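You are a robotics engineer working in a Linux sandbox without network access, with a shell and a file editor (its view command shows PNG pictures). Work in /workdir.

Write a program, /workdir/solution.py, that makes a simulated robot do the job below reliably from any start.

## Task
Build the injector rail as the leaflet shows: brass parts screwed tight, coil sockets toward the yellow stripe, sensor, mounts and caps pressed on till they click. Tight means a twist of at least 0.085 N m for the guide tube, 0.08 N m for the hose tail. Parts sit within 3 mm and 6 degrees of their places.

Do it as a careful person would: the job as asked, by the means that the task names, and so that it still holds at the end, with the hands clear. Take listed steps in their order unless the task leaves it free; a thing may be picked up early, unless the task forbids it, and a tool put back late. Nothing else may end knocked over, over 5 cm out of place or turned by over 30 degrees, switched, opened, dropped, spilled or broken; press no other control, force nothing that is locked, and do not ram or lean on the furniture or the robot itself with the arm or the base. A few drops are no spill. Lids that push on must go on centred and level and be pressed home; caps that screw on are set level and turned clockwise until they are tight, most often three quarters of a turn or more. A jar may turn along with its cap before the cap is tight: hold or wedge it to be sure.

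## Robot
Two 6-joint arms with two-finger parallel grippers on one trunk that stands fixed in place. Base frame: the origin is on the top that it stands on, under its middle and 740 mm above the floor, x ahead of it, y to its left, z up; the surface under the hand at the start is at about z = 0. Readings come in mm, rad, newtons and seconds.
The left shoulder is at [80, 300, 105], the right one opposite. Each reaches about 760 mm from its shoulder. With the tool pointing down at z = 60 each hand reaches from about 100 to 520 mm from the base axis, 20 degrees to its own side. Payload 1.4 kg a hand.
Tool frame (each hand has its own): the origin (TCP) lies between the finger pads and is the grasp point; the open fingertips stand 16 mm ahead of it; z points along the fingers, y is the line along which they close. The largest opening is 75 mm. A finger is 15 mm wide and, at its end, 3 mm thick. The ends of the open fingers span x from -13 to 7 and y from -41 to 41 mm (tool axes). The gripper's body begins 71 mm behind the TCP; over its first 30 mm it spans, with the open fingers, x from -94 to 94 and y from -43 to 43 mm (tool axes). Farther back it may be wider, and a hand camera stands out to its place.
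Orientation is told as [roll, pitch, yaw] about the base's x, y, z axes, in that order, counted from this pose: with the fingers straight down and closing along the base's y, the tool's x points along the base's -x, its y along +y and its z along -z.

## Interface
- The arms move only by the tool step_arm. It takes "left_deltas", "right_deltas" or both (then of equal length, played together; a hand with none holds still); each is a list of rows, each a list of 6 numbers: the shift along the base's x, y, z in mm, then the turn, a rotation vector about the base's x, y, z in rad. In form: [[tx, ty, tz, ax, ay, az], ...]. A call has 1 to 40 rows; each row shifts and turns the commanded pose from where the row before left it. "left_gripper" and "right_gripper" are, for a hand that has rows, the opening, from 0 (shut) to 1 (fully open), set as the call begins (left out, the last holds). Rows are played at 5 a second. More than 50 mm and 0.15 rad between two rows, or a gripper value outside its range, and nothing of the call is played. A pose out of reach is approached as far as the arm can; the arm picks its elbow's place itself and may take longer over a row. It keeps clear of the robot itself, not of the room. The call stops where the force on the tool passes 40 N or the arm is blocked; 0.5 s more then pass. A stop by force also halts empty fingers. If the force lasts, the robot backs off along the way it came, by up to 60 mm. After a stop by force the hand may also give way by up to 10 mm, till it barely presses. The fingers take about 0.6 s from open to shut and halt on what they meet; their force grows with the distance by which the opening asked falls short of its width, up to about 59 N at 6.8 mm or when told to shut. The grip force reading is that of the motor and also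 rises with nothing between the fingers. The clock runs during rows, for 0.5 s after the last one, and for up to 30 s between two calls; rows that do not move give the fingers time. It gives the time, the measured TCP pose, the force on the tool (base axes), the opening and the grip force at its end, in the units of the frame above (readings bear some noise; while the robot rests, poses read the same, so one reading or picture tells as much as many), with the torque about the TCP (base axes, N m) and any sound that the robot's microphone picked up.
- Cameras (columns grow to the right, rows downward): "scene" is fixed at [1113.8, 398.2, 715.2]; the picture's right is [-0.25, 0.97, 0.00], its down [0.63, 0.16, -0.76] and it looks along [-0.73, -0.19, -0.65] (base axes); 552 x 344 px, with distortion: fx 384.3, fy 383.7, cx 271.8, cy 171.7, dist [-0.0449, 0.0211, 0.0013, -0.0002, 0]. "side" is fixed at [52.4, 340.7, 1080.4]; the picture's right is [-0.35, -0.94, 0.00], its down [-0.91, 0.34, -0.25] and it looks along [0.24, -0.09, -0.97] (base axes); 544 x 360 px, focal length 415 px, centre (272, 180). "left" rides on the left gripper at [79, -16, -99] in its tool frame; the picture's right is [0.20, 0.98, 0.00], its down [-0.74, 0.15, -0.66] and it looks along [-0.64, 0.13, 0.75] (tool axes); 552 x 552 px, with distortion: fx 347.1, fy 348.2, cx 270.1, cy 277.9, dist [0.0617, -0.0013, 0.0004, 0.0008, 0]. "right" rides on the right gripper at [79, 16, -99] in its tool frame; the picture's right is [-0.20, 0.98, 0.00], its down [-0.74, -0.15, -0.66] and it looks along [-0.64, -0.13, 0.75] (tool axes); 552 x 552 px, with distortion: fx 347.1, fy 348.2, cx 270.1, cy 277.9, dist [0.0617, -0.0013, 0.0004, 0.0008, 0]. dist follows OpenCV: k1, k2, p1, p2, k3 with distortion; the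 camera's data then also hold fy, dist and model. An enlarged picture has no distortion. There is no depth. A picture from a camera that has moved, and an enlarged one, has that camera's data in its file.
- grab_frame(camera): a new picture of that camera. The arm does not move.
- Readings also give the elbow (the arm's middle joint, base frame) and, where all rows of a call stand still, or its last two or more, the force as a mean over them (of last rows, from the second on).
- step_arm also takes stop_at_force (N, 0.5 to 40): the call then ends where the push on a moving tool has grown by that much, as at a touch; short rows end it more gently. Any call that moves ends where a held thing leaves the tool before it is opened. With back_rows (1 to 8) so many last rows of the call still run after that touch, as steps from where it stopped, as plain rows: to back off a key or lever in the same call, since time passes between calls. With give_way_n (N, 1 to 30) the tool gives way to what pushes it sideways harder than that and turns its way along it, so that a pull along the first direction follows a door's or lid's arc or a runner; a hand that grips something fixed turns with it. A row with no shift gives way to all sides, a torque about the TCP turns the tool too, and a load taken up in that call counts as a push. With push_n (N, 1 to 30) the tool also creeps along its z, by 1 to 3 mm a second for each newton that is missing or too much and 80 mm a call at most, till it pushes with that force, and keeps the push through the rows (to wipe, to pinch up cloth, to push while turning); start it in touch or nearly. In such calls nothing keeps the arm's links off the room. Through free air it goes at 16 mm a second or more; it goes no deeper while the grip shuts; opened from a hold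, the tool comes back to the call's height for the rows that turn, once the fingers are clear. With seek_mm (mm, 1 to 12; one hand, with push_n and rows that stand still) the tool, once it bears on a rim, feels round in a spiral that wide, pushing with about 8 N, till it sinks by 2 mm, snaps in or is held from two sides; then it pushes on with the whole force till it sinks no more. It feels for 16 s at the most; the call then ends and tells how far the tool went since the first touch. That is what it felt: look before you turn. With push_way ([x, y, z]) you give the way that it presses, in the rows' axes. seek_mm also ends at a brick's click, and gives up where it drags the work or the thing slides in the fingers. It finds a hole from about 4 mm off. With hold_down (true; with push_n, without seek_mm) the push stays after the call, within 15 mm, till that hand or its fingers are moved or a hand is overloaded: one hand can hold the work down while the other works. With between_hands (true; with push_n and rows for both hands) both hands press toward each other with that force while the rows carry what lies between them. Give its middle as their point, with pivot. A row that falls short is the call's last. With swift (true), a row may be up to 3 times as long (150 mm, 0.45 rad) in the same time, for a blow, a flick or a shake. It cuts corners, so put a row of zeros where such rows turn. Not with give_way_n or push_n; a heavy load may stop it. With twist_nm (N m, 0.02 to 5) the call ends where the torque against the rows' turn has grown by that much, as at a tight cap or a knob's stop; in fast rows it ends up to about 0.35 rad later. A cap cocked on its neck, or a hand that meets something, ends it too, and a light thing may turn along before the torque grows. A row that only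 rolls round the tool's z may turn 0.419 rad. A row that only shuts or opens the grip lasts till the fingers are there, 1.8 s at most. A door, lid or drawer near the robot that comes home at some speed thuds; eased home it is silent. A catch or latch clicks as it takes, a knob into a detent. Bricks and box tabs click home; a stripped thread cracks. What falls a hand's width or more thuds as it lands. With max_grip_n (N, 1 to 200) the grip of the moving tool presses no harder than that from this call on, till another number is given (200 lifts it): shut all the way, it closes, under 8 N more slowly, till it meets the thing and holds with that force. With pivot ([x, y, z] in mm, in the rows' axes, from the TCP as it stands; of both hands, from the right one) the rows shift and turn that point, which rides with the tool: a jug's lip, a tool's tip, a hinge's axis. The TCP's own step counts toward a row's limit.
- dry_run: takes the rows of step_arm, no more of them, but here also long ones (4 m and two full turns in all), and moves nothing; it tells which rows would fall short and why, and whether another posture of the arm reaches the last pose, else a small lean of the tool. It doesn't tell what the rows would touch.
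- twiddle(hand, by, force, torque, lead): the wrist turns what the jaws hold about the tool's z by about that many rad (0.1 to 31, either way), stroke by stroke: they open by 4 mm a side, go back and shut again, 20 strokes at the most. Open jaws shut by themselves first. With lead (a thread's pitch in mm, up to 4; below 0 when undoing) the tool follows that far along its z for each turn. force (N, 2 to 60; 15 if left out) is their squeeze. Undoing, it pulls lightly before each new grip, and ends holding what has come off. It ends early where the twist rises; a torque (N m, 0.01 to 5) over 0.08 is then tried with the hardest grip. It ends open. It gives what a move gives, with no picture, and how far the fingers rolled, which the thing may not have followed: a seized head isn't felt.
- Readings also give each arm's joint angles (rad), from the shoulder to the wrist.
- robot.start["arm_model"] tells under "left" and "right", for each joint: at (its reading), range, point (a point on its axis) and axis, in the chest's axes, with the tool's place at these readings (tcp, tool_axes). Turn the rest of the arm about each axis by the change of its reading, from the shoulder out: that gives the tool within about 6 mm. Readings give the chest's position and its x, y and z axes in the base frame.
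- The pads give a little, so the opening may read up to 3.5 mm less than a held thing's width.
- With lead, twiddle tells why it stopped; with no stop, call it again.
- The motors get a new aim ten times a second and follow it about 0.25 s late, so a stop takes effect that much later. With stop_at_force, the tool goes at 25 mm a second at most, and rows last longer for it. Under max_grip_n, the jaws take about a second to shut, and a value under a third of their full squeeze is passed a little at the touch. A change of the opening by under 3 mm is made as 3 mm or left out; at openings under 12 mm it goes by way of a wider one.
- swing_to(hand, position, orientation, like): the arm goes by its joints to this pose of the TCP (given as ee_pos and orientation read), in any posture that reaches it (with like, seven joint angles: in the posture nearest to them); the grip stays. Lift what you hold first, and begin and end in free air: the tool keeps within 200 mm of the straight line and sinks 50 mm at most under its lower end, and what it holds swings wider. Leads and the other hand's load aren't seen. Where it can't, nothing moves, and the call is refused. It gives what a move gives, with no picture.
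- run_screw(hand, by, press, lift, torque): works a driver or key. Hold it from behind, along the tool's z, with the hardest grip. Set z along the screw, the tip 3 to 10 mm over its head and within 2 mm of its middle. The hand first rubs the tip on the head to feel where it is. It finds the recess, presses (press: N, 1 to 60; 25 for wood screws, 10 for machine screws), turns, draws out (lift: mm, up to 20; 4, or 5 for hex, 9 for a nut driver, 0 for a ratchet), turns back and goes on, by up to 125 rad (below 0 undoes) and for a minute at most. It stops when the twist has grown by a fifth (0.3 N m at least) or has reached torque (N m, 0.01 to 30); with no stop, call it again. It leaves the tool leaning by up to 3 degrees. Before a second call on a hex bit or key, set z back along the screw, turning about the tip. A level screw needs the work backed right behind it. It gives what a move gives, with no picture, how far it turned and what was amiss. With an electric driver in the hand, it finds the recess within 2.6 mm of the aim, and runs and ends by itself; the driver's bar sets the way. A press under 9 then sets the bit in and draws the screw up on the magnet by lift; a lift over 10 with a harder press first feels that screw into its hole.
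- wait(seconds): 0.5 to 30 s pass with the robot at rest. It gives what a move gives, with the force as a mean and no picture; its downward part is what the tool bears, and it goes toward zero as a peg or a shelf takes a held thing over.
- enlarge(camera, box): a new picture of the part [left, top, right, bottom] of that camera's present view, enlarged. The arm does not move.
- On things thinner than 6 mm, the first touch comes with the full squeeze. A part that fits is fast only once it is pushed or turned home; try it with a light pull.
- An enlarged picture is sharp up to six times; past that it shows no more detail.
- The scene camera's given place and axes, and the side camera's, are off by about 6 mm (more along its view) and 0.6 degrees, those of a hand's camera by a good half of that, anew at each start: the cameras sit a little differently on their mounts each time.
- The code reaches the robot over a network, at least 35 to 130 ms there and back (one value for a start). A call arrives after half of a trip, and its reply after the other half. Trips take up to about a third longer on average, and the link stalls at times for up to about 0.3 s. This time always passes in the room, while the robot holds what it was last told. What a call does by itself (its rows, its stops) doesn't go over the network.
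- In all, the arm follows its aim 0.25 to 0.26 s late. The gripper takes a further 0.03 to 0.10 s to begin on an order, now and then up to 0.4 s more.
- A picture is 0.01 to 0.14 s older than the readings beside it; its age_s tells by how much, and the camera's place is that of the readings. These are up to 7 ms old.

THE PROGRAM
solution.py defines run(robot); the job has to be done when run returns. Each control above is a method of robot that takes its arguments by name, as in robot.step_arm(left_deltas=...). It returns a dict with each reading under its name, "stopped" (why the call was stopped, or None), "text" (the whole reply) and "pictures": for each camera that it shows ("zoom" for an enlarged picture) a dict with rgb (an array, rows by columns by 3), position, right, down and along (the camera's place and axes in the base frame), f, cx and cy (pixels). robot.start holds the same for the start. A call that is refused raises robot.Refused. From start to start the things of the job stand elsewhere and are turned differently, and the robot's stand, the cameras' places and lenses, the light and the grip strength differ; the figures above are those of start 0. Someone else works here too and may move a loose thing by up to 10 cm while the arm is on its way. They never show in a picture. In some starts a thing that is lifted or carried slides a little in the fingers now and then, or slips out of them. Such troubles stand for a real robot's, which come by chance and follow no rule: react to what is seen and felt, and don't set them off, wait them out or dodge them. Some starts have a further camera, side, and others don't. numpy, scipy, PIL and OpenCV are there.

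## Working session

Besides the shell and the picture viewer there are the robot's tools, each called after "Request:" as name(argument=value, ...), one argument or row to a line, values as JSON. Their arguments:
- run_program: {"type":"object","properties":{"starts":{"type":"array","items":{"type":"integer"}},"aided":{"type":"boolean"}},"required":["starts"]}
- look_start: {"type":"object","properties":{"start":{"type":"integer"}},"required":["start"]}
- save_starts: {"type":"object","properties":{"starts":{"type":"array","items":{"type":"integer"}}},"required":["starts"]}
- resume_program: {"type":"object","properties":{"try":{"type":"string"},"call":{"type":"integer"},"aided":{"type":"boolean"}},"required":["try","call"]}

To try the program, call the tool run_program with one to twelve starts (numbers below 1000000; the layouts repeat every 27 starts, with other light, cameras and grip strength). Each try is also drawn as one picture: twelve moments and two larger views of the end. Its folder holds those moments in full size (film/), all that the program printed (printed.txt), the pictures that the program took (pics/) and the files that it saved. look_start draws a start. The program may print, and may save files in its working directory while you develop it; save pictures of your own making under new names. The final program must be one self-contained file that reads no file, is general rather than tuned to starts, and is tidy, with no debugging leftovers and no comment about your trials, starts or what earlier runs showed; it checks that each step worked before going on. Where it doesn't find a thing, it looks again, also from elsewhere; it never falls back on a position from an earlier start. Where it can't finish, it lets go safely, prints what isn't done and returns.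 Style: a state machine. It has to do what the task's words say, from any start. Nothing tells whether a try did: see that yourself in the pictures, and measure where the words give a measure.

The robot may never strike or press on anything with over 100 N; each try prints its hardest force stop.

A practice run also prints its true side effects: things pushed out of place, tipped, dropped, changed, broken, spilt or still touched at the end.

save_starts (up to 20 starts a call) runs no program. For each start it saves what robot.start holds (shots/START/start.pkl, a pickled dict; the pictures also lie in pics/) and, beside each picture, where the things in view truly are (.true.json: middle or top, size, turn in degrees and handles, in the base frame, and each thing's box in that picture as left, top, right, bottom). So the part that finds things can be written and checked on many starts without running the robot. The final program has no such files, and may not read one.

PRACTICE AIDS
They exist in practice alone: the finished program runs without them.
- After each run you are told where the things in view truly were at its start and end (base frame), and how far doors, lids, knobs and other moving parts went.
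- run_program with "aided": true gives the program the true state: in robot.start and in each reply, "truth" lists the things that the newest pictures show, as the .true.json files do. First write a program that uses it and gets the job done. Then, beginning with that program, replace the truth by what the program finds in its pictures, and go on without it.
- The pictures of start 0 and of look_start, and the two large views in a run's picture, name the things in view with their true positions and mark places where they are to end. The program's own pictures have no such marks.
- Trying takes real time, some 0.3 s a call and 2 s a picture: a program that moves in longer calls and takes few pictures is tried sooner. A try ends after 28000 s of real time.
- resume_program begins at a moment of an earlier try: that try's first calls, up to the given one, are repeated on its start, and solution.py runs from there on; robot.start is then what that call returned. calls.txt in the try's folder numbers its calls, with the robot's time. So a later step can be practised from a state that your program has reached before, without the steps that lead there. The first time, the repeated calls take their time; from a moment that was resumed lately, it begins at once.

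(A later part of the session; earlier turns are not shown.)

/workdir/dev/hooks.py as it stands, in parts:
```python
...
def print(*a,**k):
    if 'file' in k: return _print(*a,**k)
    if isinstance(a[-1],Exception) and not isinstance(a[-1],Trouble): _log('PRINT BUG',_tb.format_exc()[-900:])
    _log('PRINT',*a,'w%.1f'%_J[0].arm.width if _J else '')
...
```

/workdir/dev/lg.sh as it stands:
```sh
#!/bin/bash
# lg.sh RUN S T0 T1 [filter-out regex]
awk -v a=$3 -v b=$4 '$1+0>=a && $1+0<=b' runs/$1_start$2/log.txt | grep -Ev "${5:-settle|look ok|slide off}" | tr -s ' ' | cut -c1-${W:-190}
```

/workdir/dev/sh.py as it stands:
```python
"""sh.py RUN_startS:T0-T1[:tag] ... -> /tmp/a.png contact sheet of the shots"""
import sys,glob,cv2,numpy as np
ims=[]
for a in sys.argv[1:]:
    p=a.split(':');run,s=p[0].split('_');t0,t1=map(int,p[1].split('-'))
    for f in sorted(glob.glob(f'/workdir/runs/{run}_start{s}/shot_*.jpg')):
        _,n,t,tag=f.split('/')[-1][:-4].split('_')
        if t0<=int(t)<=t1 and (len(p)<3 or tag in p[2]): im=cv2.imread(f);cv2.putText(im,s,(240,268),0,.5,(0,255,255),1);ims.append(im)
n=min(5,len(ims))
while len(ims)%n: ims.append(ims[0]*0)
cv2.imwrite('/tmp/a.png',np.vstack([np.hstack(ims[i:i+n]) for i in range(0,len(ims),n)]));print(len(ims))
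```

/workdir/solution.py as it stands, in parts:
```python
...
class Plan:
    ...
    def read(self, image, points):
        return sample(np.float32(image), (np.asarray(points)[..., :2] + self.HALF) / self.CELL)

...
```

```bash
cd /workdir; python - <<'E'
import cv2,numpy as np
ims=[]
for d in('027_start3','028_start4'):
    a=cv2.imread(f'runs/{d}/pics/000_scene.png');b=cv2.imread(f'runs/{d}/pics/000_side.png')
    print(a.shape,b.shape)
    h=max(a.shape[0],b.shape[0])
    ims.append(np.hstack([cv2.copyMakeBorder(x,0,h-x.shape[0],0,0,0) for x in(a,b)]))
w=max(i.shape[1] for i in ims)
im=np.vstack([cv2.copyMakeBorder(x,0,0,0,w-x.shape[1],0) for x in ims])
cv2.imwrite('/tmp/b.png',im)
ims=[]
for s in(3,4):
    a=cv2.imread(f'shots/{s}/pics/000_scene.png');b=cv2.imread(f'shots/{s}/pics/000_side.png')
    h=max(a.shape[0],b.shape[0])
    ims.append(np.hstack([cv2.copyMakeBorder(x,0,h-x.shape[0],0,0,0) for x in(a,b)]))
cv2.imwrite('/tmp/c.png',cv2.resize(np.vstack(ims),None,fx=1.6,fy=1.6,interpolation=cv2.INTER_CUBIC))
E
```

```text
(344, 552, 3) (360, 544, 3)
(344, 552, 3) (360, 544, 3)
```

View /tmp/c.png

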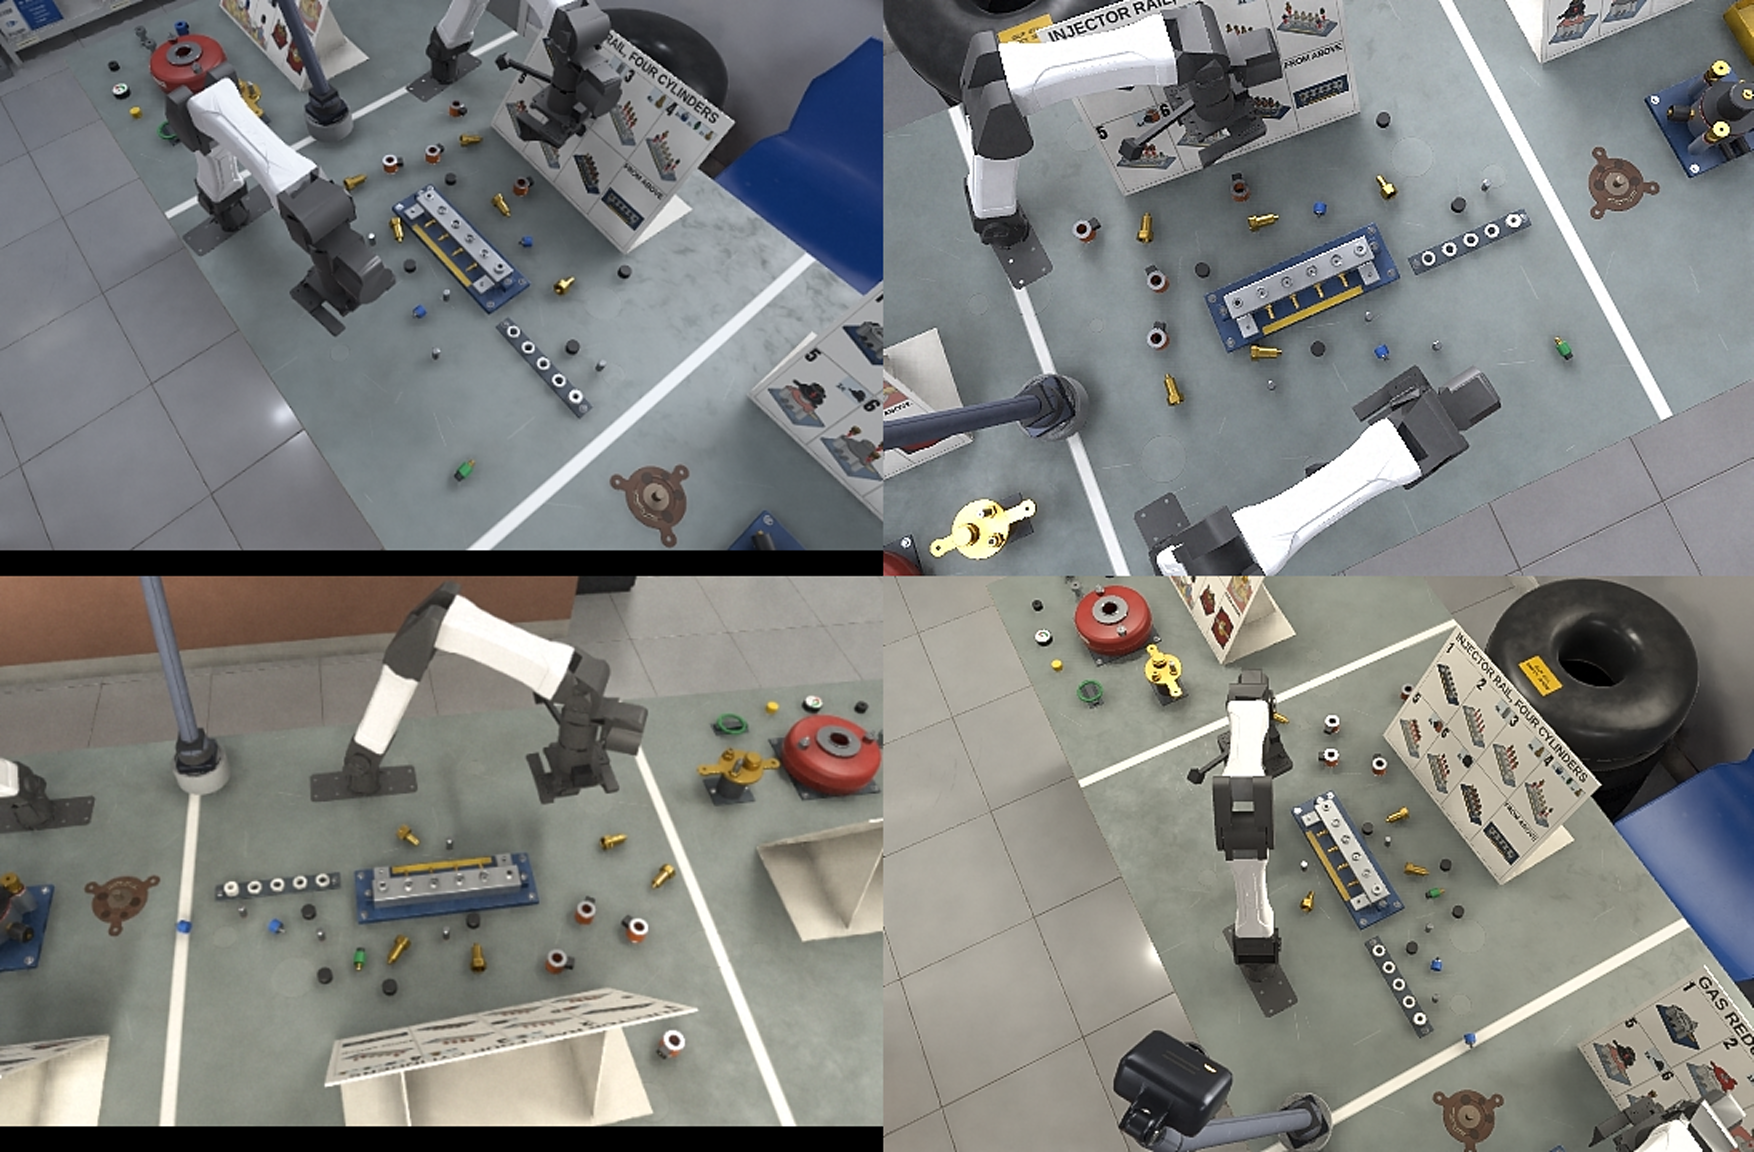

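```bash
cd /workdir; cp -r src dev/src_C; cat src/*.py dev/hooks.py > solution.py; python -c "
import ast;ast.parse(open('solution.py').read())"
```

```text
(no output)
```

Request:
run_program(
  starts=[81,82,83,84,85,86,87,88,89,90,91,92],
)

```text
start 81: the program ran to its end; ended at 2017 s after 1211 calls; force stops 0; side effects: none; picture: runs/029_start81/film.png
truly, at the start (base frame, mm): plunger middle [505.0, 112.0, 13.0], turned -59.0 degrees; injector coil middle [173.0, 92.0, 14.0], turned 153.0 degrees; plunger middle [476.0, -133.0, 13.0], turned -12.0 degrees; injector coil middle [428.0, 80.0, 14.0], turned 104.0 degrees; plunger middle [406.0, 149.0, 13.0], turned 46.0 degrees; injector coil middle [379.0, 378.0, 14.0], turned 15.0 degrees; plunger middle [80.0, -22.0, 13.0], turned -127.0 degrees; injector coil middle [444.0, 235.0, 14.0], turned -154.0 degrees; guide tube middle [351.0, 483.0, 10.0], turned -8.0 degrees; coil cap middle [352.0, -183.0, 8.0], turned -120.0 degrees; guide tube middle [266.0, 465.0, 10.0], turned -32.0 degrees; coil cap middle [445.0, 134.0, 8.0], turned -98.0 degrees; guide tube middle [653.0, 457.0, 10.0], turned 97.0 degrees; coil cap middle [415.0, -12.0, 8.0], turned 142.0 degrees; guide tube middle [211.0, 366.0, 10.0], turned -71.0 degrees; coil cap middle [470.0, 6.0, 8.0], turned 173.0 degrees
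truly, at the end (base frame, mm): injector coil middle [316.0, 119.0, 64.0], turned -93.0 degrees; injector coil middle [313.0, 77.0, 64.0], turned -94.0 degrees; injector coil middle [321.0, 203.0, 64.0], turned -94.0 degrees; injector coil middle [319.0, 161.0, 64.0], turned -94.0 degrees; guide tube middle [325.0, 161.0, 62.0], turned -164.0 degrees; coil cap middle [328.0, 202.0, 86.0], turned -61.0 degrees; guide tube middle [322.0, 119.0, 62.0], turned 147.0 degrees; coil cap middle [319.0, 77.0, 86.0], turned -156.0 degrees; guide tube middle [328.0, 202.0, 62.0], turned 96.0 degrees; coil cap middle [322.0, 119.0, 86.0], turned 52.0 degrees; guide tube middle [319.0, 77.0, 62.0], turned -104.0 degrees; coil cap middle [325.0, 161.0, 86.0], turned 63.0 degrees; hose tail middle [331.0, 243.0, 58.0], turned 107.0 degrees; temperature sensor middle [317.0, 36.0, 59.0], turned -146.0 degrees; rubber mount middle [291.0, 246.0, 39.0], turned 69.0 degrees; torn diaphragm middle [240.0, -401.0, 11.0], turned -94.0 degrees
t 2017 #################### effort 237 cpu 155

start 82: the program ran to its end; ended at 1888 s after 1131 calls; force stops 0; side effects: none; picture: runs/029_start82/film.png
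truly, at the start (base frame, mm): plunger middle [459.0, -10.0, 13.0], turned 83.0 degrees; injector coil middle [261.0, 387.0, 14.0], turned -173.0 degrees; plunger middle [427.0, -61.0, 13.0], turned 145.0 degrees; injector coil middle [443.0, 379.0, 14.0], turned 165.0 degrees; plunger middle [183.0, 239.0, 13.0], turned 2.0 degrees; injector coil middle [521.0, 487.0, 14.0], turned -61.0 degrees; plunger middle [170.0, -39.0, 13.0], turned 123.0 degrees; injector coil middle [410.0, 600.0, 14.0], turned 116.0 degrees; guide tube middle [434.0, 323.0, 10.0], turned -85.0 degrees; coil cap middle [488.0, 366.0, 8.0], turned -161.0 degrees; guide tube middle [232.0, 489.0, 10.0], turned -28.0 degrees; coil cap middle [619.0, 84.0, 8.0], turned -147.0 degrees; guide tube middle [540.0, 611.0, 10.0], turned 98.0 degrees; coil cap middle [474.0, 167.0, 8.0], turned 88.0 degrees; guide tube middle [204.0, 685.0, 10.0], turned 85.0 degrees; coil cap middle [521.0, 219.0, 8.0], turned -68.0 degrees
truly, at the end (base frame, mm): plunger middle [381.0, 325.0, 51.0], turned 96.0 degrees; injector coil middle [375.0, 326.0, 64.0], turned -96.0 degrees; plunger middle [385.0, 367.0, 51.0], turned -143.0 degrees; injector coil middle [370.0, 284.0, 64.0], turned -96.0 degrees; injector coil middle [380.0, 367.0, 64.0], turned -94.0 degrees; plunger middle [390.0, 409.0, 51.0], turned 147.0 degrees; injector coil middle [384.0, 409.0, 64.0], turned -95.0 degrees; guide tube middle [377.0, 284.0, 62.0], turned 84.0 degrees; coil cap middle [377.0, 284.0, 86.0], turned 77.0 degrees; guide tube middle [381.0, 325.0, 62.0], turned -155.0 degrees; coil cap middle [390.0, 409.0, 86.0], turned -126.0 degrees; guide tube middle [385.0, 367.0, 62.0], turned -171.0 degrees; coil cap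 middle [385.0, 367.0, 86.0], turned 5.0 degrees; guide tube middle [390.0, 409.0, 62.0], turned 35.0 degrees; coil cap middle [381.0, 325.0, 86.0], turned -167.0 degrees; hose tail middle [394.0, 450.0, 58.0], turned -126.0 degrees
t 1887 #################### effort 238 cpu 120

start 83: the program ran to its end; ended at 2401 s after 1381 calls; force stops 0; side effects: none; picture: runs/029_start83/film.png
truly, at the start (base frame, mm): plunger middle [441.0, 335.0, 13.0], turned 180.0 degrees; injector coil middle [273.0, 614.0, 14.0], turned 104.0 degrees; plunger middle [231.0, 255.0, 13.0], turned 21.0 degrees; injector coil middle [577.0, 670.0, 14.0], turned 111.0 degrees; plunger middle [508.0, 223.0, 13.0], turned 58.0 degrees; injector coil middle [491.0, 707.0, 14.0], turned 95.0 degrees; injector coil middle [143.0, 613.0, 14.0], turned -35.0 degrees; guide tube middle [392.0, 606.0, 10.0], turned -24.0 degrees; coil cap middle [442.0, 147.0, 8.0], turned -143.0 degrees; guide tube middle [472.0, 381.0, 10.0], turned -158.0 degrees; coil cap middle [189.0, 262.0, 8.0], turned 7.0 degrees; guide tube middle [218.0, 330.0, 10.0], turned 74.0 degrees; coil cap middle [202.0, 426.0, 8.0], turned 157.0 degrees; guide tube middle [456.0, 527.0, 10.0], turned -175.0 degrees; coil cap middle [497.0, 53.0, 8.0], turned 49.0 degrees; hose tail middle [521.0, 139.0, 10.0], turned 30.0 degrees
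truly, at the end (base frame, mm): injector coil middle [314.0, 308.0, 64.0], turned -84.0 degrees; injector coil middle [310.0, 350.0, 64.0], turned -85.0 degrees; injector coil middle [305.0, 392.0, 64.0], turned -84.0 degrees; plunger middle [283.0, 170.0, 17.0], turned -150.0 degrees; injector coil middle [143.0, 613.0, 14.0], turned -35.0 degrees; guide tube middle [316.0, 351.0, 62.0], turned 117.0 degrees; coil cap middle [311.0, 393.0, 86.0], turned -132.0 degrees; guide tube middle [472.0, 381.0, 10.0], turned -158.0 degrees; coil cap middle [316.0, 351.0, 86.0], turned -12.0 degrees; guide tube middle [311.0, 393.0, 62.0], turned 146.0 degrees; coil cap middle [320.0, 309.0, 86.0], turned 137.0 degrees; guide tube middle [320.0, 309.0, 62.0], turned -104.0 degrees; coil cap middle [497.0, 53.0, 8.0], turned 49.0 degrees; hose tail middle [303.0, 475.0, 58.0], turned -93.0 degrees; temperature sensor middle [324.0, 268.0, 59.0], turned -117.0 degrees; rubber mount middle [263.0, 471.0, 39.0], turned 137.0 degrees
t 2400 ###.###.#######.###. effort 273 cpu 282

start 84: the program ran to its end; ended at 3451 s after 1790 calls; force stops 0; side effects: none; picture: runs/029_start84/film.png
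truly, at the start (base frame, mm): plunger middle [557.0, -221.0, 13.0], turned -95.0 degrees; injector coil middle [174.0, 228.0, 14.0], turned 94.0 degrees; plunger middle [304.0, -142.0, 13.0], turned 97.0 degrees; injector coil middle [420.0, 165.0, 14.0], turned 163.0 degrees; plunger middle [490.0, -128.0, 13.0], turned 68.0 degrees; injector coil middle [230.0, 99.0, 14.0], turned 178.0 degrees; plunger middle [769.0, -39.0, 13.0], turned -108.0 degrees; injector coil middle [191.0, 16.0, 14.0], turned 142.0 degrees; guide tube middle [427.0, 95.0, 10.0], turned -14.0 degrees; coil cap middle [301.0, 75.0, 8.0], turned -39.0 degrees; guide tube middle [257.0, 185.0, 10.0], turned 58.0 degrees; coil cap middle [714.0, -43.0, 8.0], turned 1.0 degrees; guide tube middle [323.0, -93.0, 10.0], turned -32.0 degrees; coil cap middle [396.0, -129.0, 8.0], turned -171.0 degrees; guide tube middle [169.0, -67.0, 10.0], turned 81.0 degrees; coil cap middle [687.0, 147.0, 8.0], turned 66.0 degrees
truly, at the end (base frame, mm): injector coil middle [405.0, -23.0, 64.0], turned -8.0 degrees; injector coil middle [488.0, -34.0, 64.0], turned -7.0 degrees; injector coil middle [447.0, -29.0, 64.0], turned -7.0 degrees; plunger middle [769.0, -39.0, 13.0], turned -108.0 degrees; injector coil middle [191.0, 16.0, 14.0], turned 142.0 degrees; guide tube middle [489.0, -28.0, 62.0], turned -77.0 degrees; coil cap middle [447.0, -23.0, 86.0], turned -89.0 degrees; guide tube middle [257.0, 185.0, 10.0], turned 58.0 degrees; coil cap middle [714.0, -43.0, 8.0], turned 1.0 degrees; guide tube middle [447.0, -23.0, 62.0], turned -158.0 degrees; coil cap middle [489.0, -28.0, 86.0], turned -177.0 degrees; guide tube middle [405.0, -18.0, 62.0], turned -176.0 degrees; coil cap middle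 [405.0, -18.0, 86.0], turned 47.0 degrees; hose tail middle [323.0, -8.0, 58.0], turned -44.0 degrees; temperature sensor middle [732.0, -324.0, 9.0], turned -17.0 degrees; rubber mount middle [318.0, -47.0, 39.0], turned -92.0 degrees
t 3450 ###.###.##.####.###. effort 311 cpu 743

start 85: the program ran to its end; ended at 2042 s after 1176 calls; force stops 0; side effects: none; picture: runs/029_start85/film.png
truly, at the start (base frame, mm): plunger middle [406.0, 409.0, 13.0], turned -42.0 degrees; injector coil middle [394.0, 642.0, 14.0], turned -122.0 degrees; plunger middle [230.0, 439.0, 13.0], turned 29.0 degrees; injector coil middle [437.0, 710.0, 14.0], turned -54.0 degrees; plunger middle [323.0, 84.0, 13.0], turned 116.0 degrees; injector coil middle [481.0, 577.0, 14.0], turned 161.0 degrees; plunger middle [383.0, 210.0, 13.0], turned 146.0 degrees; injector coil middle [634.0, 704.0, 14.0], turned 34.0 degrees; guide tube middle [427.0, 327.0, 10.0], turned -39.0 degrees; coil cap middle [386.0, 456.0, 8.0], turned -141.0 degrees; guide tube middle [347.0, 786.0, 10.0], turned -53.0 degrees; coil cap middle [485.0, 311.0, 8.0], turned -3.0 degrees; guide tube middle [258.0, 730.0, 10.0], turned 106.0 degrees; coil cap middle [335.0, 191.0, 8.0], turned 21.0 degrees; guide tube middle [452.0, 452.0, 10.0], turned 175.0 degrees; coil cap middle [454.0, 213.0, 8.0], turned -15.0 degrees
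truly, at the end (base frame, mm): injector coil middle [320.0, 399.0, 64.0], turned -90.0 degrees; injector coil middle [319.0, 442.0, 64.0], turned -90.0 degrees; injector coil middle [320.0, 357.0, 64.0], turned -89.0 degrees; injector coil middle [634.0, 704.0, 14.0], turned 34.0 degrees; guide tube middle [325.0, 399.0, 62.0], turned 124.0 degrees; coil cap middle [325.0, 357.0, 86.0], turned -130.0 degrees; guide tube middle [325.0, 483.0, 62.0], turned 149.0 degrees; coil cap middle [325.0, 399.0, 86.0], turned -93.0 degrees; guide tube middle [325.0, 441.0, 62.0], turned -120.0 degrees; coil cap middle [325.0, 441.0, 86.0], turned 52.0 degrees; guide tube middle [325.0, 357.0, 62.0], turned 110.0 degrees; coil cap middle [454.0, 213.0, 8.0], turned -15.0 degrees; hose tail middle [325.0, 524.0, 58.0], turned -91.0 degrees; temperature sensor middle [325.0, 316.0, 59.0], turned -118.0 degrees; rubber mount middle [285.0, 316.0, 39.0], turned 74.0 degrees; rubber mount middle [285.0, 524.0, 39.0], turned -74.0 degrees
t 2042 ###############.###. effort 262 cpu 221

start 86: the program ran to its end; ended at 1778 s after 1065 calls; force stops 0; side effects: none; picture: runs/029_start86/film.png
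truly, at the start (base frame, mm): plunger middle [142.0, 526.0, 13.0], turned -116.0 degrees; injector coil middle [395.0, 691.0, 14.0], turned 116.0 degrees; plunger middle [497.0, 433.0, 13.0], turned 126.0 degrees; injector coil middle [277.0, 679.0, 14.0], turned -146.0 degrees; plunger middle [406.0, 82.0, 13.0], turned 76.0 degrees; injector coil middle [307.0, 773.0, 14.0], turned -97.0 degrees; plunger middle [456.0, 302.0, 13.0], turned -43.0 degrees; injector coil middle [474.0, 818.0, 14.0], turned -144.0 degrees; guide tube middle [136.0, 581.0, 10.0], turned -123.0 degrees; coil cap middle [447.0, 145.0, 8.0], turned 171.0 degrees; guide tube middle [27.0, 649.0, 10.0], turned 162.0 degrees; coil cap middle [429.0, 209.0, 8.0], turned 131.0 degrees; guide tube middle [547.0, 675.0, 10.0], turned 8.0 degrees; coil cap middle [500.0, 379.0, 8.0], turned 56.0 degrees; guide tube middle [376.0, 560.0, 10.0], turned -126.0 degrees; coil cap middle [160.0, 169.0, 8.0], turned 159.0 degrees
truly, at the end (base frame, mm): injector coil middle [321.0, 410.0, 64.0], turned -85.0 degrees; injector coil middle [323.0, 369.0, 64.0], turned -86.0 degrees; injector coil middle [318.0, 453.0, 64.0], turned -86.0 degrees; injector coil middle [316.0, 495.0, 64.0], turned -86.0 degrees; guide tube middle [327.0, 411.0, 62.0], turned 144.0 degrees; coil cap middle [322.0, 495.0, 86.0], turned 161.0 degrees; guide tube middle [322.0, 495.0, 62.0], turned -136.0 degrees; coil cap middle [327.0, 411.0, 86.0], turned 152.0 degrees; guide tube middle [324.0, 453.0, 62.0], turned 173.0 degrees; coil cap middle [329.0, 369.0, 86.0], turned -43.0 degrees; guide tube middle [329.0, 369.0, 62.0], turned 24.0 degrees; coil cap middle [324.0, 453.0, 86.0], turned -172.0 degrees;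 hose tail middle [319.0, 536.0, 58.0], turned -137.0 degrees; temperature sensor middle [332.0, 328.0, 59.0], turned -111.0 degrees; rubber mount middle [292.0, 326.0, 39.0], turned 101.0 degrees; rubber mount middle [279.0, 534.0, 39.0], turned 112.0 degrees
t 1777 #################### effort 242 cpu 101

start 87: the program ran to its end; ended at 1878 s after 1125 calls; force stops 0; side effects: none; picture: runs/029_start87/film.png
truly, at the start (base frame, mm): plunger middle [515.0, -82.0, 13.0], turned -106.0 degrees; injector coil middle [229.0, 228.0, 14.0], turned -175.0 degrees; plunger middle [541.0, 148.0, 13.0], turned 31.0 degrees; injector coil middle [510.0, 334.0, 14.0], turned 72.0 degrees; plunger middle [389.0, 29.0, 13.0], turned -19.0 degrees; injector coil middle [452.0, 203.0, 14.0], turned -30.0 degrees; plunger middle [533.0, 68.0, 13.0], turned -161.0 degrees; injector coil middle [427.0, 546.0, 14.0], turned -113.0 degrees; guide tube middle [394.0, 619.0, 10.0], turned 64.0 degrees; coil cap middle [177.0, 97.0, 8.0], turned 177.0 degrees; guide tube middle [635.0, 578.0, 10.0], turned -89.0 degrees; coil cap middle [390.0, -35.0, 8.0], turned -37.0 degrees; guide tube middle [236.0, 343.0, 10.0], turned -139.0 degrees; coil cap middle [254.0, 154.0, 8.0], turned -117.0 degrees; guide tube middle [414.0, 450.0, 10.0], turned 152.0 degrees; coil cap middle [457.0, -131.0, 8.0], turned 82.0 degrees
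truly, at the end (base frame, mm): injector coil middle [370.0, 205.0, 64.0], turned -92.0 degrees; injector coil middle [372.0, 247.0, 64.0], turned -93.0 degrees; injector coil middle [369.0, 163.0, 64.0], turned -92.0 degrees; injector coil middle [373.0, 289.0, 64.0], turned -92.0 degrees; guide tube middle [377.0, 247.0, 62.0], turned 118.0 degrees; coil cap middle [376.0, 205.0, 86.0], turned 168.0 degrees; guide tube middle [379.0, 289.0, 62.0], turned 18.0 degrees; coil cap middle [377.0, 247.0, 86.0], turned -107.0 degrees; guide tube middle [375.0, 163.0, 62.0], turned -32.0 degrees; coil cap middle [375.0, 163.0, 86.0], turned 175.0 degrees; guide tube middle [376.0, 205.0, 62.0], turned 138.0 degrees; coil cap middle [379.0, 289.0, 86.0], turned 125.0 degrees; hose tail middle [380.0, 330.0, 58.0], turned 108.0 degrees; temperature sensor middle [373.0, 122.0, 59.0], turned -121.0 degrees; rubber mount middle [340.0, 331.0, 39.0], turned 49.0 degrees; rubber mount middle [333.0, 123.0, 39.0], turned 114.0 degrees
t 1877 #################### effort 231 cpu 129

start 88: the program ran to its end; ended at 2079 s after 1224 calls; force stops 0; side effects: none; picture: runs/029_start88/film.png
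truly, at the start (base frame, mm): plunger middle [512.0, -155.0, 13.0], turned -26.0 degrees; injector coil middle [483.0, 362.0, 14.0], turned -97.0 degrees; plunger middle [447.0, 182.0, 13.0], turned 136.0 degrees; injector coil middle [400.0, 375.0, 14.0], turned 57.0 degrees; plunger middle [384.0, -154.0, 13.0], turned 131.0 degrees; injector coil middle [400.0, 599.0, 14.0], turned -63.0 degrees; plunger middle [142.0, -177.0, 13.0], turned -37.0 degrees; injector coil middle [377.0, 464.0, 14.0], turned -122.0 degrees; guide tube middle [132.0, 418.0, 10.0], turned -163.0 degrees; coil cap middle [504.0, 120.0, 8.0], turned 57.0 degrees; guide tube middle [275.0, 167.0, 10.0], turned 54.0 degrees; coil cap middle [244.0, 86.0, 8.0], turned 144.0 degrees; guide tube middle [445.0, 265.0, 10.0], turned -100.0 degrees; coil cap middle [401.0, -102.0, 8.0], turned -8.0 degrees; guide tube middle [558.0, 480.0, 10.0], turned 63.0 degrees; coil cap middle [204.0, 17.0, 8.0], turned -149.0 degrees
truly, at the end (base frame, mm): plunger middle [353.0, 178.0, 51.0], turned 12.0 degrees; injector coil middle [350.0, 220.0, 64.0], turned -95.0 degrees; plunger middle [346.0, 94.0, 51.0], turned 83.0 degrees; injector coil middle [341.0, 95.0, 64.0], turned -95.0 degrees; plunger middle [350.0, 136.0, 51.0], turned -177.0 degrees; injector coil middle [344.0, 136.0, 64.0], turned -95.0 degrees; plunger middle [356.0, 220.0, 51.0], turned 56.0 degrees; injector coil middle [347.0, 178.0, 64.0], turned -95.0 degrees; guide tube middle [353.0, 178.0, 62.0], turned 96.0 degrees; coil cap middle [356.0, 220.0, 86.0], turned -50.0 degrees; guide tube middle [347.0, 94.0, 62.0], turned -65.0 degrees; coil cap middle [347.0, 94.0, 86.0], turned -94.0 degrees; guide tube middle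 [350.0, 136.0, 62.0], turned 65.0 degrees; coil cap middle [353.0, 178.0, 86.0], turned 66.0 degrees; guide tube middle [356.0, 220.0, 62.0], turned 106.0 degrees; coil cap middle [350.0, 136.0, 86.0], turned -179.0 degrees
t 2078 #################### effort 255 cpu 204

start 89: the program ran to its end; ended at 1772 s after 1035 calls; force stops 0; side effects: none; picture: runs/029_start89/film.png
truly, at the start (base frame, mm): plunger middle [157.0, -138.0, 13.0], turned 130.0 degrees; injector coil middle [504.0, 648.0, 14.0], turned 129.0 degrees; plunger middle [225.0, 55.0, 13.0], turned -131.0 degrees; injector coil middle [237.0, 500.0, 14.0], turned -139.0 degrees; plunger middle [366.0, -155.0, 13.0], turned 3.0 degrees; injector coil middle [504.0, 516.0, 14.0], turned -161.0 degrees; plunger middle [419.0, 110.0, 13.0], turned 58.0 degrees; injector coil middle [479.0, 361.0, 14.0], turned 21.0 degrees; guide tube middle [466.0, 231.0, 10.0], turned 160.0 degrees; coil cap middle [393.0, -61.0, 8.0], turned -153.0 degrees; guide tube middle [195.0, 260.0, 10.0], turned 100.0 degrees; coil cap middle [340.0, -218.0, 8.0], turned 72.0 degrees; guide tube middle [185.0, 594.0, 10.0], turned -133.0 degrees; coil cap middle [358.0, 14.0, 8.0], turned -62.0 degrees; guide tube middle [393.0, 202.0, 10.0], turned 102.0 degrees; coil cap middle [445.0, 31.0, 8.0], turned 18.0 degrees
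truly, at the end (base frame, mm): injector coil middle [327.0, 228.0, 64.0], turned -90.0 degrees; injector coil middle [327.0, 270.0, 64.0], turned -89.0 degrees; injector coil middle [328.0, 186.0, 64.0], turned -87.0 degrees; injector coil middle [329.0, 144.0, 64.0], turned -89.0 degrees; guide tube middle [333.0, 228.0, 62.0], turned 171.0 degrees; coil cap middle [333.0, 228.0, 86.0], turned -172.0 degrees; guide tube middle [334.0, 186.0, 62.0], turned -170.0 degrees; coil cap middle [333.0, 270.0, 86.0], turned -172.0 degrees; guide tube middle [333.0, 270.0, 62.0], turned 20.0 degrees; coil cap middle [335.0, 144.0, 86.0], turned -133.0 degrees; guide tube middle [335.0, 144.0, 62.0], turned 91.0 degrees; coil cap middle [334.0, 186.0, 86.0], turned 151.0 degrees; hose tail middle [332.0, 311.0, 58.0], turned 31.0 degrees; temperature sensor middle [336.0, 103.0, 59.0], turned -139.0 degrees; rubber mount middle [296.0, 102.0, 39.0], turned 34.0 degrees; rubber mount middle [292.0, 310.0, 39.0], turned 84.0 degrees
t 1772 #################### effort 231 cpu 115

start 90: the program ran to its end; ended at 1869 s after 1133 calls; force stops 0; side effects: none; picture: runs/029_start90/film.png
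truly, at the start (base frame, mm): injector coil middle [500.0, 301.0, 14.0], turned 133.0 degrees; plunger middle [119.0, 92.0, 13.0], turned -109.0 degrees; injector coil middle [289.0, 692.0, 14.0], turned -80.0 degrees; plunger middle [392.0, 256.0, 13.0], turned -90.0 degrees; injector coil middle [421.0, 825.0, 14.0], turned 152.0 degrees; plunger middle [72.0, 131.0, 13.0], turned -27.0 degrees; injector coil middle [413.0, 395.0, 14.0], turned 21.0 degrees; guide tube middle [523.0, 504.0, 10.0], turned 80.0 degrees; coil cap middle [207.0, 459.0, 8.0], turned 55.0 degrees; guide tube middle [447.0, 576.0, 10.0], turned 51.0 degrees; coil cap middle [406.0, 300.0, 8.0], turned -161.0 degrees; guide tube middle [192.0, 522.0, 10.0], turned -164.0 degrees; coil cap middle [509.0, 231.0, 8.0], turned -179.0 degrees; guide tube middle [361.0, 714.0, 10.0], turned 174.0 degrees; coil cap middle [216.0, 18.0, 8.0], turned -136.0 degrees; hose tail middle [171.0, 375.0, 10.0], turned -104.0 degrees
truly, at the end (base frame, mm): injector coil middle [323.0, 478.0, 64.0], turned -92.0 degrees; injector coil middle [320.0, 395.0, 64.0], turned -93.0 degrees; injector coil middle [321.0, 437.0, 64.0], turned -93.0 degrees; injector coil middle [317.0, 353.0, 64.0], turned -93.0 degrees; guide tube middle [327.0, 437.0, 62.0], turned -153.0 degrees; coil cap middle [323.0, 353.0, 86.0], turned 6.0 degrees; guide tube middle [325.0, 395.0, 62.0], turned 117.0 degrees; coil cap middle [325.0, 395.0, 86.0], turned -133.0 degrees; guide tube middle [323.0, 353.0, 62.0], turned 137.0 degrees; coil cap middle [327.0, 437.0, 86.0], turned 112.0 degrees; guide tube middle [330.0, 479.0, 62.0], turned 174.0 degrees; coil cap middle [330.0, 479.0, 86.0], turned -136.0 degrees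; hose tail middle [332.0, 520.0, 58.0], turned -113.0 degrees; temperature sensor middle [321.0, 312.0, 59.0], turned -124.0 degrees; rubber mount middle [281.0, 314.0, 39.0], turned -173.0 degrees; rubber mount middle [292.0, 522.0, 39.0], turned 124.0 degrees
t 1869 #################### effort 242 cpu 138

start 91: the program ran to its end; ended at 1838 s after 1084 calls; force stops 0; side effects: none; picture: runs/029_start91/film.png
truly, at the start (base frame, mm): plunger middle [205.0, 233.0, 13.0], turned 69.0 degrees; injector coil middle [323.0, 530.0, 14.0], turned -49.0 degrees; plunger middle [260.0, 448.0, 13.0], turned 29.0 degrees; injector coil middle [506.0, 679.0, 14.0], turned -18.0 degrees; plunger middle [543.0, 95.0, 13.0], turned -31.0 degrees; injector coil middle [473.0, 334.0, 14.0], turned -82.0 degrees; plunger middle [214.0, 339.0, 13.0], turned 63.0 degrees; injector coil middle [431.0, 558.0, 14.0], turned 101.0 degrees; guide tube middle [406.0, 654.0, 10.0], turned 115.0 degrees; coil cap middle [452.0, -31.0, 8.0], turned 135.0 degrees; guide tube middle [98.0, 507.0, 10.0], turned -108.0 degrees; coil cap middle [440.0, 421.0, 8.0], turned 176.0 degrees; guide tube middle [214.0, 579.0, 10.0], turned -149.0 degrees; coil cap middle [502.0, 180.0, 8.0], turned -23.0 degrees; guide tube middle [161.0, 414.0, 10.0], turned 80.0 degrees; coil cap middle [444.0, 55.0, 8.0], turned 137.0 degrees
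truly, at the end (base frame, mm): injector coil middle [317.0, 345.0, 64.0], turned -92.0 degrees; injector coil middle [321.0, 429.0, 64.0], turned -93.0 degrees; injector coil middle [314.0, 303.0, 64.0], turned -94.0 degrees; injector coil middle [319.0, 388.0, 64.0], turned -95.0 degrees; guide tube middle [327.0, 429.0, 62.0], turned 147.0 degrees; coil cap middle [325.0, 387.0, 86.0], turned 151.0 degrees; guide tube middle [325.0, 387.0, 62.0], turned -154.0 degrees; coil cap middle [320.0, 303.0, 86.0], turned 79.0 degrees; guide tube middle [322.0, 345.0, 62.0], turned 107.0 degrees; coil cap middle [322.0, 345.0, 86.0], turned 43.0 degrees; guide tube middle [320.0, 303.0, 62.0], turned -158.0 degrees; coil cap middle [327.0, 429.0, 86.0], turned 78.0 degrees; hose tail middle [330.0, 470.0, 58.0], turned -133.0 degrees; temperature sensor middle [317.0, 262.0, 59.0], turned -132.0 degrees; rubber mount middle [277.0, 265.0, 39.0], turned -155.0 degrees; rubber mount middle [290.0, 472.0, 39.0], turned 107.0 degrees
t 1837 #################### effort 236 cpu 197

start 92: the program ran to its end; ended at 1698 s after 1022 calls; force stops 0; side effects: none; picture: runs/029_start92/film.png
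truly, at the start (base frame, mm): plunger middle [527.0, -144.0, 13.0], turned 135.0 degrees; injector coil middle [521.0, 365.0, 14.0], turned -131.0 degrees; plunger middle [208.0, 171.0, 13.0], turned -29.0 degrees; injector coil middle [374.0, 592.0, 14.0], turned 105.0 degrees; plunger middle [423.0, 196.0, 13.0], turned 125.0 degrees; injector coil middle [498.0, 272.0, 14.0], turned -68.0 degrees; plunger middle [417.0, 102.0, 13.0], turned 56.0 degrees; injector coil middle [427.0, 330.0, 14.0], turned -157.0 degrees; guide tube middle [234.0, 478.0, 10.0], turned 99.0 degrees; coil cap middle [448.0, 151.0, 8.0], turned -158.0 degrees; guide tube middle [643.0, 592.0, 10.0], turned -178.0 degrees; coil cap middle [422.0, -79.0, 8.0], turned -76.0 degrees; guide tube middle [436.0, 455.0, 10.0], turned 83.0 degrees; coil cap middle [516.0, 219.0, 8.0], turned 161.0 degrees; guide tube middle [192.0, 275.0, 10.0], turned 30.0 degrees; coil cap middle [115.0, 184.0, 8.0], turned 155.0 degrees
truly, at the end (base frame, mm): injector coil middle [337.0, 315.0, 64.0], turned -93.0 degrees; injector coil middle [338.0, 356.0, 64.0], turned -92.0 degrees; injector coil middle [335.0, 273.0, 64.0], turned -92.0 degrees; injector coil middle [335.0, 231.0, 64.0], turned -92.0 degrees; guide tube middle [343.0, 314.0, 62.0], turned -152.0 degrees; coil cap middle [341.0, 230.0, 86.0], turned -178.0 degrees; guide tube middle [344.0, 356.0, 62.0], turned 109.0 degrees; coil cap middle [344.0, 356.0, 86.0], turned -58.0 degrees; guide tube middle [342.0, 272.0, 62.0], turned 108.0 degrees; coil cap middle [342.0, 272.0, 86.0], turned 64.0 degrees; guide tube middle [341.0, 230.0, 62.0], turned 179.0 degrees; coil cap middle [343.0, 314.0, 86.0], turned 164.0 degrees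; hose tail middle [345.0, 397.0, 58.0], turned 123.0 degrees; temperature sensor middle [339.0, 189.0, 59.0], turned -151.0 degrees; rubber mount middle [305.0, 398.0, 39.0], turned 167.0 degrees; rubber mount middle [300.0, 190.0, 39.0], turned 111.0 degrees
t 1697 #################### effort 232 cpu 105
```

```bash
cd /workdir; for s in 81 82 83 84 85 86 87 88 89 90 91 92; do echo "== $s: picks $(grep -c ' PICK' runs/029_start$s/log.txt) search $(grep -c SEARCH runs/029_start$s/log.txt)"; grep -E "PRINT" runs/029_start$s/log.txt | grep -v "Not done" | cut -c8-140 | sort | uniq -c; done; grep -nE "SEARCH|COMB" runs/029_start83/log.txt | tr '\n' ' '
```

```text
== 81: picks 38 search 0
      1 PRINT Trouble: the guide tube is not held as it should be w0.0
== 82: picks 35 search 0
== 83: picks 29 search 10
      1 PRINT Trouble: the plunger is not held as it should be w0.0
      1 PRINT Trouble: too many attempts at the plunger w29.9
== 84: picks 34 search 7
      1 PRINT Trouble: no way to take the cap w0.0
      3 PRINT Trouble: no way to take the plunger w0.0
      6 PRINT Trouble: no way to take the plunger w18.5
     10 PRINT Trouble: no way to take the sensor w0.0
      2 PRINT Trouble: no way to take the sensor w38.9
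      1 PRINT Trouble: something is in the way under the hand w36.6
      1 PRINT Trouble: the arm was stopped: stopped in row 5 (left hand): the held thing left the tool; the commanded pose is now the measure
      1 PRINT Trouble: the sensor is not held as it should be w27.1
      1 PRINT Trouble: too many attempts at the plunger w0.0
== 85: picks 32 search 6
     10 PRINT Trouble: no way to take the coil w0.0
      2 PRINT Trouble: no way to take the coil w36.8
      1 PRINT Trouble: the arm was stopped: stopped in row 4 (left hand): the held thing left the tool; the commanded pose is now the measure
      1 PRINT Trouble: too many attempts at the coil w0.0
== 86: picks 30 search 0
== 87: picks 31 search 0
== 88: picks 38 search 2
      2 PRINT Trouble: the arm was stopped: stopped in row 4 (left hand): the held thing left the tool; the commanded pose is now the measure
      1 PRINT Trouble: the sensor is not held as it should be w0.0
      1 PRINT Trouble: the sensor is not held as it should be w11.7
== 89: picks 32 search 0
== 90: picks 34 search 1
      1 PRINT Trouble: the plunger is not held as it should be w21.0
      1 PRINT Trouble: the plunger is not held as it should be w21.2
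      1 PRINT Trouble: the plunger is not held as it should be w21.8
== 91: picks 36 search 0
      2 PRINT Trouble: no clear way for the arm w21.4
      1 PRINT Trouble: no clear way for the arm w21.8
      1 PRINT Trouble: something is in the way under the hand w33.3
      2 PRINT Trouble: something is in the way under the hand w33.7
      1 PRINT Trouble: the cap is not held as it should be w31.7
== 92: picks 31 search 0
97: 153.3 SEARCH #113  143: 312.2 SEARCH #196  144: 312.2 COMB #196  163: 361.3 SEARCH #221  203: 478.2 SEARCH #287  204: 478.2 COMB #287  221: 532.3 SEARCH #311  248: 647.1 SEARCH #364  249: 647.1 COMB #364  272: 719.9 SEARCH #392  315: 833.2 SEARCH #458  316: 833.2 COMB #458  321: 852.0 SEARCH #464  500:1250.4 SEARCH #661  
```

```bash
cd /workdir; grep -E "loose plunger|SEARCH|COMB" runs/029_start83/log.txt | tr -s ' ' | cut -c1-120 | sed -n 8,60p; echo; grep -E "loose coil|SEARCH|COMB|plan coil" runs/029_start85/log.txt | tr -s ' ' | cut -c1-150 | sed -n 10,40p
```

```text
 153.3 SEARCH #113 
 251.3 loose plunger upright [ -40. -203. 16.9] sup 0.38 None
 256.6 loose plunger upright [ -40. -241.5 16.9] sup 0.26 None
 261.9 loose plunger upright [ -40. -280. 16.9] sup 0.33 None
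 267.6 loose plunger upright [ -40. -318.5 16.9] sup 0.25 None
 271.7 loose plunger lying [ -23.6 -426.9 6. ] sup 0.04 None
 276.1 loose plunger upright [ -40. -357. 16.9] sup 0.35 None
 279.7 loose plunger upright [ -77.4 -493. 12.9] sup 0.20 None
 289.1 loose plunger lying [320.9 290.7 6. ] sup 0.29 None
 292.7 loose plunger lying [255.4 399.3 6. ] sup 0.06 None
 304.3 loose plunger upright [ -82. -483.7 12.9] sup 0.21 None
 312.2 loose plunger inverted [-132.1 262.3 12.9] sup 0.32 None
 312.2 SEARCH #196 
 312.2 COMB #196 
 348.4 loose plunger lying [249.1 323.7 6. ] sup 0.34 None
 353.5 loose plunger lying [ 16.1 267.3 6. ] sup 0.27 None
 361.3 loose plunger upright [-212.4 44.2 12.9] sup 0.12 None
 361.3 SEARCH #221 
 413.5 loose plunger upright [ -40. -241.5 16.9] sup 0.35 None
 419.6 loose plunger upright [ -40. -318.5 16.9] sup 0.00 None
 424.7 loose plunger upright [ -40. -357. 16.9] sup 0.36 None
 437.1 loose plunger upright [ 90.4 -162.2 12.9] sup 0.17 None
 442.8 loose plunger upright [-228.6 -142.1 12.9] sup 0.17 None
 447.4 loose plunger upright [ -45.4 -296.2 12.9] sup 0.48 None
 454.5 loose plunger inverted [-130.1 262.3 12.9] sup 0.30 None
 458.8 loose plunger lying [-114.7 409. 6. ] sup 0.06 None
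 465.5 loose plunger upright [ -40. -203. 16.9] sup 0.39 None
 469.7 loose plunger upright [ -40. -280. 16.9] sup 0.39 None
 474.3 loose plunger upright [ -77.5 -492.3 12.9] sup 0.20 None
 478.2 loose plunger lying [ 116.2 -467.6 6. ] sup 0.25 None
 478.2 SEARCH #287 
 478.2 COMB #287 
 523.8 loose plunger lying [ 191.8 -282.8 6. ] sup 0.43 None
 532.3 loose plunger upright [ 96.3 -458.6 12.9] sup 0.20 None
 532.3 SEARCH #311 
 595.2 loose plunger upright [ -40. -318.5 16.9] sup 0.29 None
 615.3 loose plunger upright [ -40. -203. 16.9] sup 0.53 upright d[1. 0.6 0.6] z4.6 dyaw -0
 624.6 loose plunger upright [ -39. -202.4 17.5] sup 0.41 None
 634.7 loose plunger lying [ 117.5 -428.5 6. ] sup 0.09 None
 639.0 loose plunger upright [ -40. -241.5 16.9] sup 0.39 None
 644.0 loose plunger upright [ -40. -280. 16.9] sup 0.26 None
 647.1 loose plunger upright [ -40. -357. 16.9] sup 0.41 None
 647.1 SEARCH #364 
 647.1 COMB #364 
 698.1 loose plunger lying [146.8 407.8 6. ] sup 0.07 None
 701.2 loose plunger lying [197. 409.6 6. ] sup 0.11 None
 709.2 loose plunger upright [ 83. -457.7 12.9] sup 0.21 None
 717.0 loose plunger lying [144.8 405.6 6. ] sup 0.06 None
 719.9 loose plunger lying [180.5 407.9 6. ] sup 0.13 None
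 719.9 SEARCH #392 
 773.0 loose plunger upright [ -40. -318.5 16.9] sup 0.13 None
 781.1 loose plunger upright [ -40. -357. 16.9] sup 0.00 None
 785.4 loose plunger upright [ -40. -241.5 16.9] sup 0.10 None

1663.2 loose coil upright [312.3 291.1 13.5] sup 0.74 upright d[ 2.5 0.5 -6.4] z-6.4 dyaw 5
1663.2 plan coil upright [314.9 291.6 7. ] score 0.74 None
1663.2 plan coil upright [314.9 291.6 7. ] score 0.74 None
1663.2 plan coil upright [314.9 291.6 7. ] score 0.74 None
1663.2 plan coil upright [314.9 291.6 7. ] score 0.74 None
1679.9 loose coil upright [309.9 287.5 13.5] sup 0.71 upright d[ 7.4 0. -7. ] z-7.0 dyaw -55
1679.9 plan coil upright [317.4 287.5 6.5] score 0.71 None
1679.9 plan coil upright [317.4 287.5 6.5] score 0.71 None
1679.9 plan coil upright [317.4 287.5 6.5] score 0.71 None
1679.9 plan coil upright [317.4 287.5 6.5] score 0.71 None
1689.7 SEARCH #971 
1720.0 loose coil upright [305.5 288.8 13.5] sup 0.66 upright d[ 9.7 2.1 -6.5] z-6.5 dyaw -68
1720.0 plan coil upright [315.2 290.9 7. ] score 0.66 None
1720.0 plan coil upright [315.2 290.9 7. ] score 0.66 None
1720.0 plan coil upright [315.2 290.9 7. ] score 0.66 None
1720.0 plan coil upright [315.2 290.9 7. ] score 0.66 None
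1737.8 loose coil upright [313.2 290.6 13.5] sup 0.75 upright d[ 1.5 1.3 -5.7] z-5.7 dyaw 5
1737.8 plan coil upright [314.7 291.9 7.8] score 0.75 None
1737.8 plan coil upright [314.7 291.9 7.8] score 0.75 None
1737.8 plan coil upright [314.7 291.9 7.8] score 0.75 None
1737.8 plan coil upright [314.7 291.9 7.8] score 0.75 None
1737.8 SEARCH #995 
1737.8 COMB #995 
1756.8 loose coil upright [309.9 287.3 13.5] sup 0.70 upright d[ 6.6 -0.1 -7. ] z-7.0 dyaw -54
1756.8 plan coil upright [316.5 287.2 6.5] score 0.70 None
1756.8 plan coil upright [316.5 287.2 6.5] score 0.70 None
1756.8 plan coil upright [316.5 287.2 6.5] score 0.70 None
1756.8 plan coil upright [316.5 287.2 6.5] score 0.70 None
1767.7 loose coil upright [307.5 286.1 13.5] sup 0.68 upright d[10.3 1.8 -6.7] z-6.7 dyaw -54
1767.7 plan coil upright [317.8 287.9 6.8] score 0.68 None
1767.7 plan coil upright [317.8 287.9 6.8] score 0.68 None
```

```bash
cd /workdir; python dev/sh.py 029_83:250-262:loose 029_83:465-466:loose 029_83:615-625:loose 029_83:785-830:loose; dev/lg.sh 029 83 785 835
```

```text
15
 785.4 loose plunger upright [ -40. -241.5 16.9] sup 0.10 None
 785.4 FIND #430 plunger 63
 796.6 loose plunger upright [ -32.8 -195.9 12.9] sup 0.54 upright d[ -5.3 -12.3 0.1] z0.1 dyaw -0
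 796.6 PLAN #434 
 796.6 plan plunger upright [ -38.1 -208.1 13. ] score 0.54 left cost 5.3 tilt -0 open 30 -> slot
 796.6 APPROACH #434 
 800.7 loose plunger upright [ -38.1 -208.1 13. ] sup 0.76 upright d[ -4.5 -22.5 0. ] z0.1 dyaw 0
 800.7 PICK #436 
 806.1 PRINT Trouble: the plunger is not held as it should be w0.0
 806.1 PUT_BACK #441 
 806.1 BACK_OFF #441 
 807.4 FIND #442 plunger 63
 810.8 loose plunger upright [ -49.3 -182.3 12.9] sup 0.34 None
 810.8 FIND #445 plunger 63
 816.4 loose plunger upright [ -27.5 -199.9 12.9] sup 0.68 upright d[-4.5 -1.6 1. ] z1.0 dyaw -2
 816.4 PLAN #448 
 816.4 plan plunger upright [ -32.1 -201.4 14. ] score 0.68 left cost 9.9 tilt -0 open 30 -> slot
 816.4 APPROACH #448 
 821.8 loose plunger upright [ -32.1 -201.4 14. ] sup 0.50 None
 825.2 look no rail
 825.2 FIND #452 plunger 63
 829.9 look no rail
 829.9 loose plunger upright [ -78.3 -493.2 12.9] sup 0.21 None
 829.9 FIND #455 plunger 63
 833.2 look no rail
 833.2 loose plunger upright [ -82.6 -483.5 12.9] sup 0.23 None
 833.2 FIND #458 plunger 63
 833.2 SEARCH #458 
 833.2 COMB #458 
```

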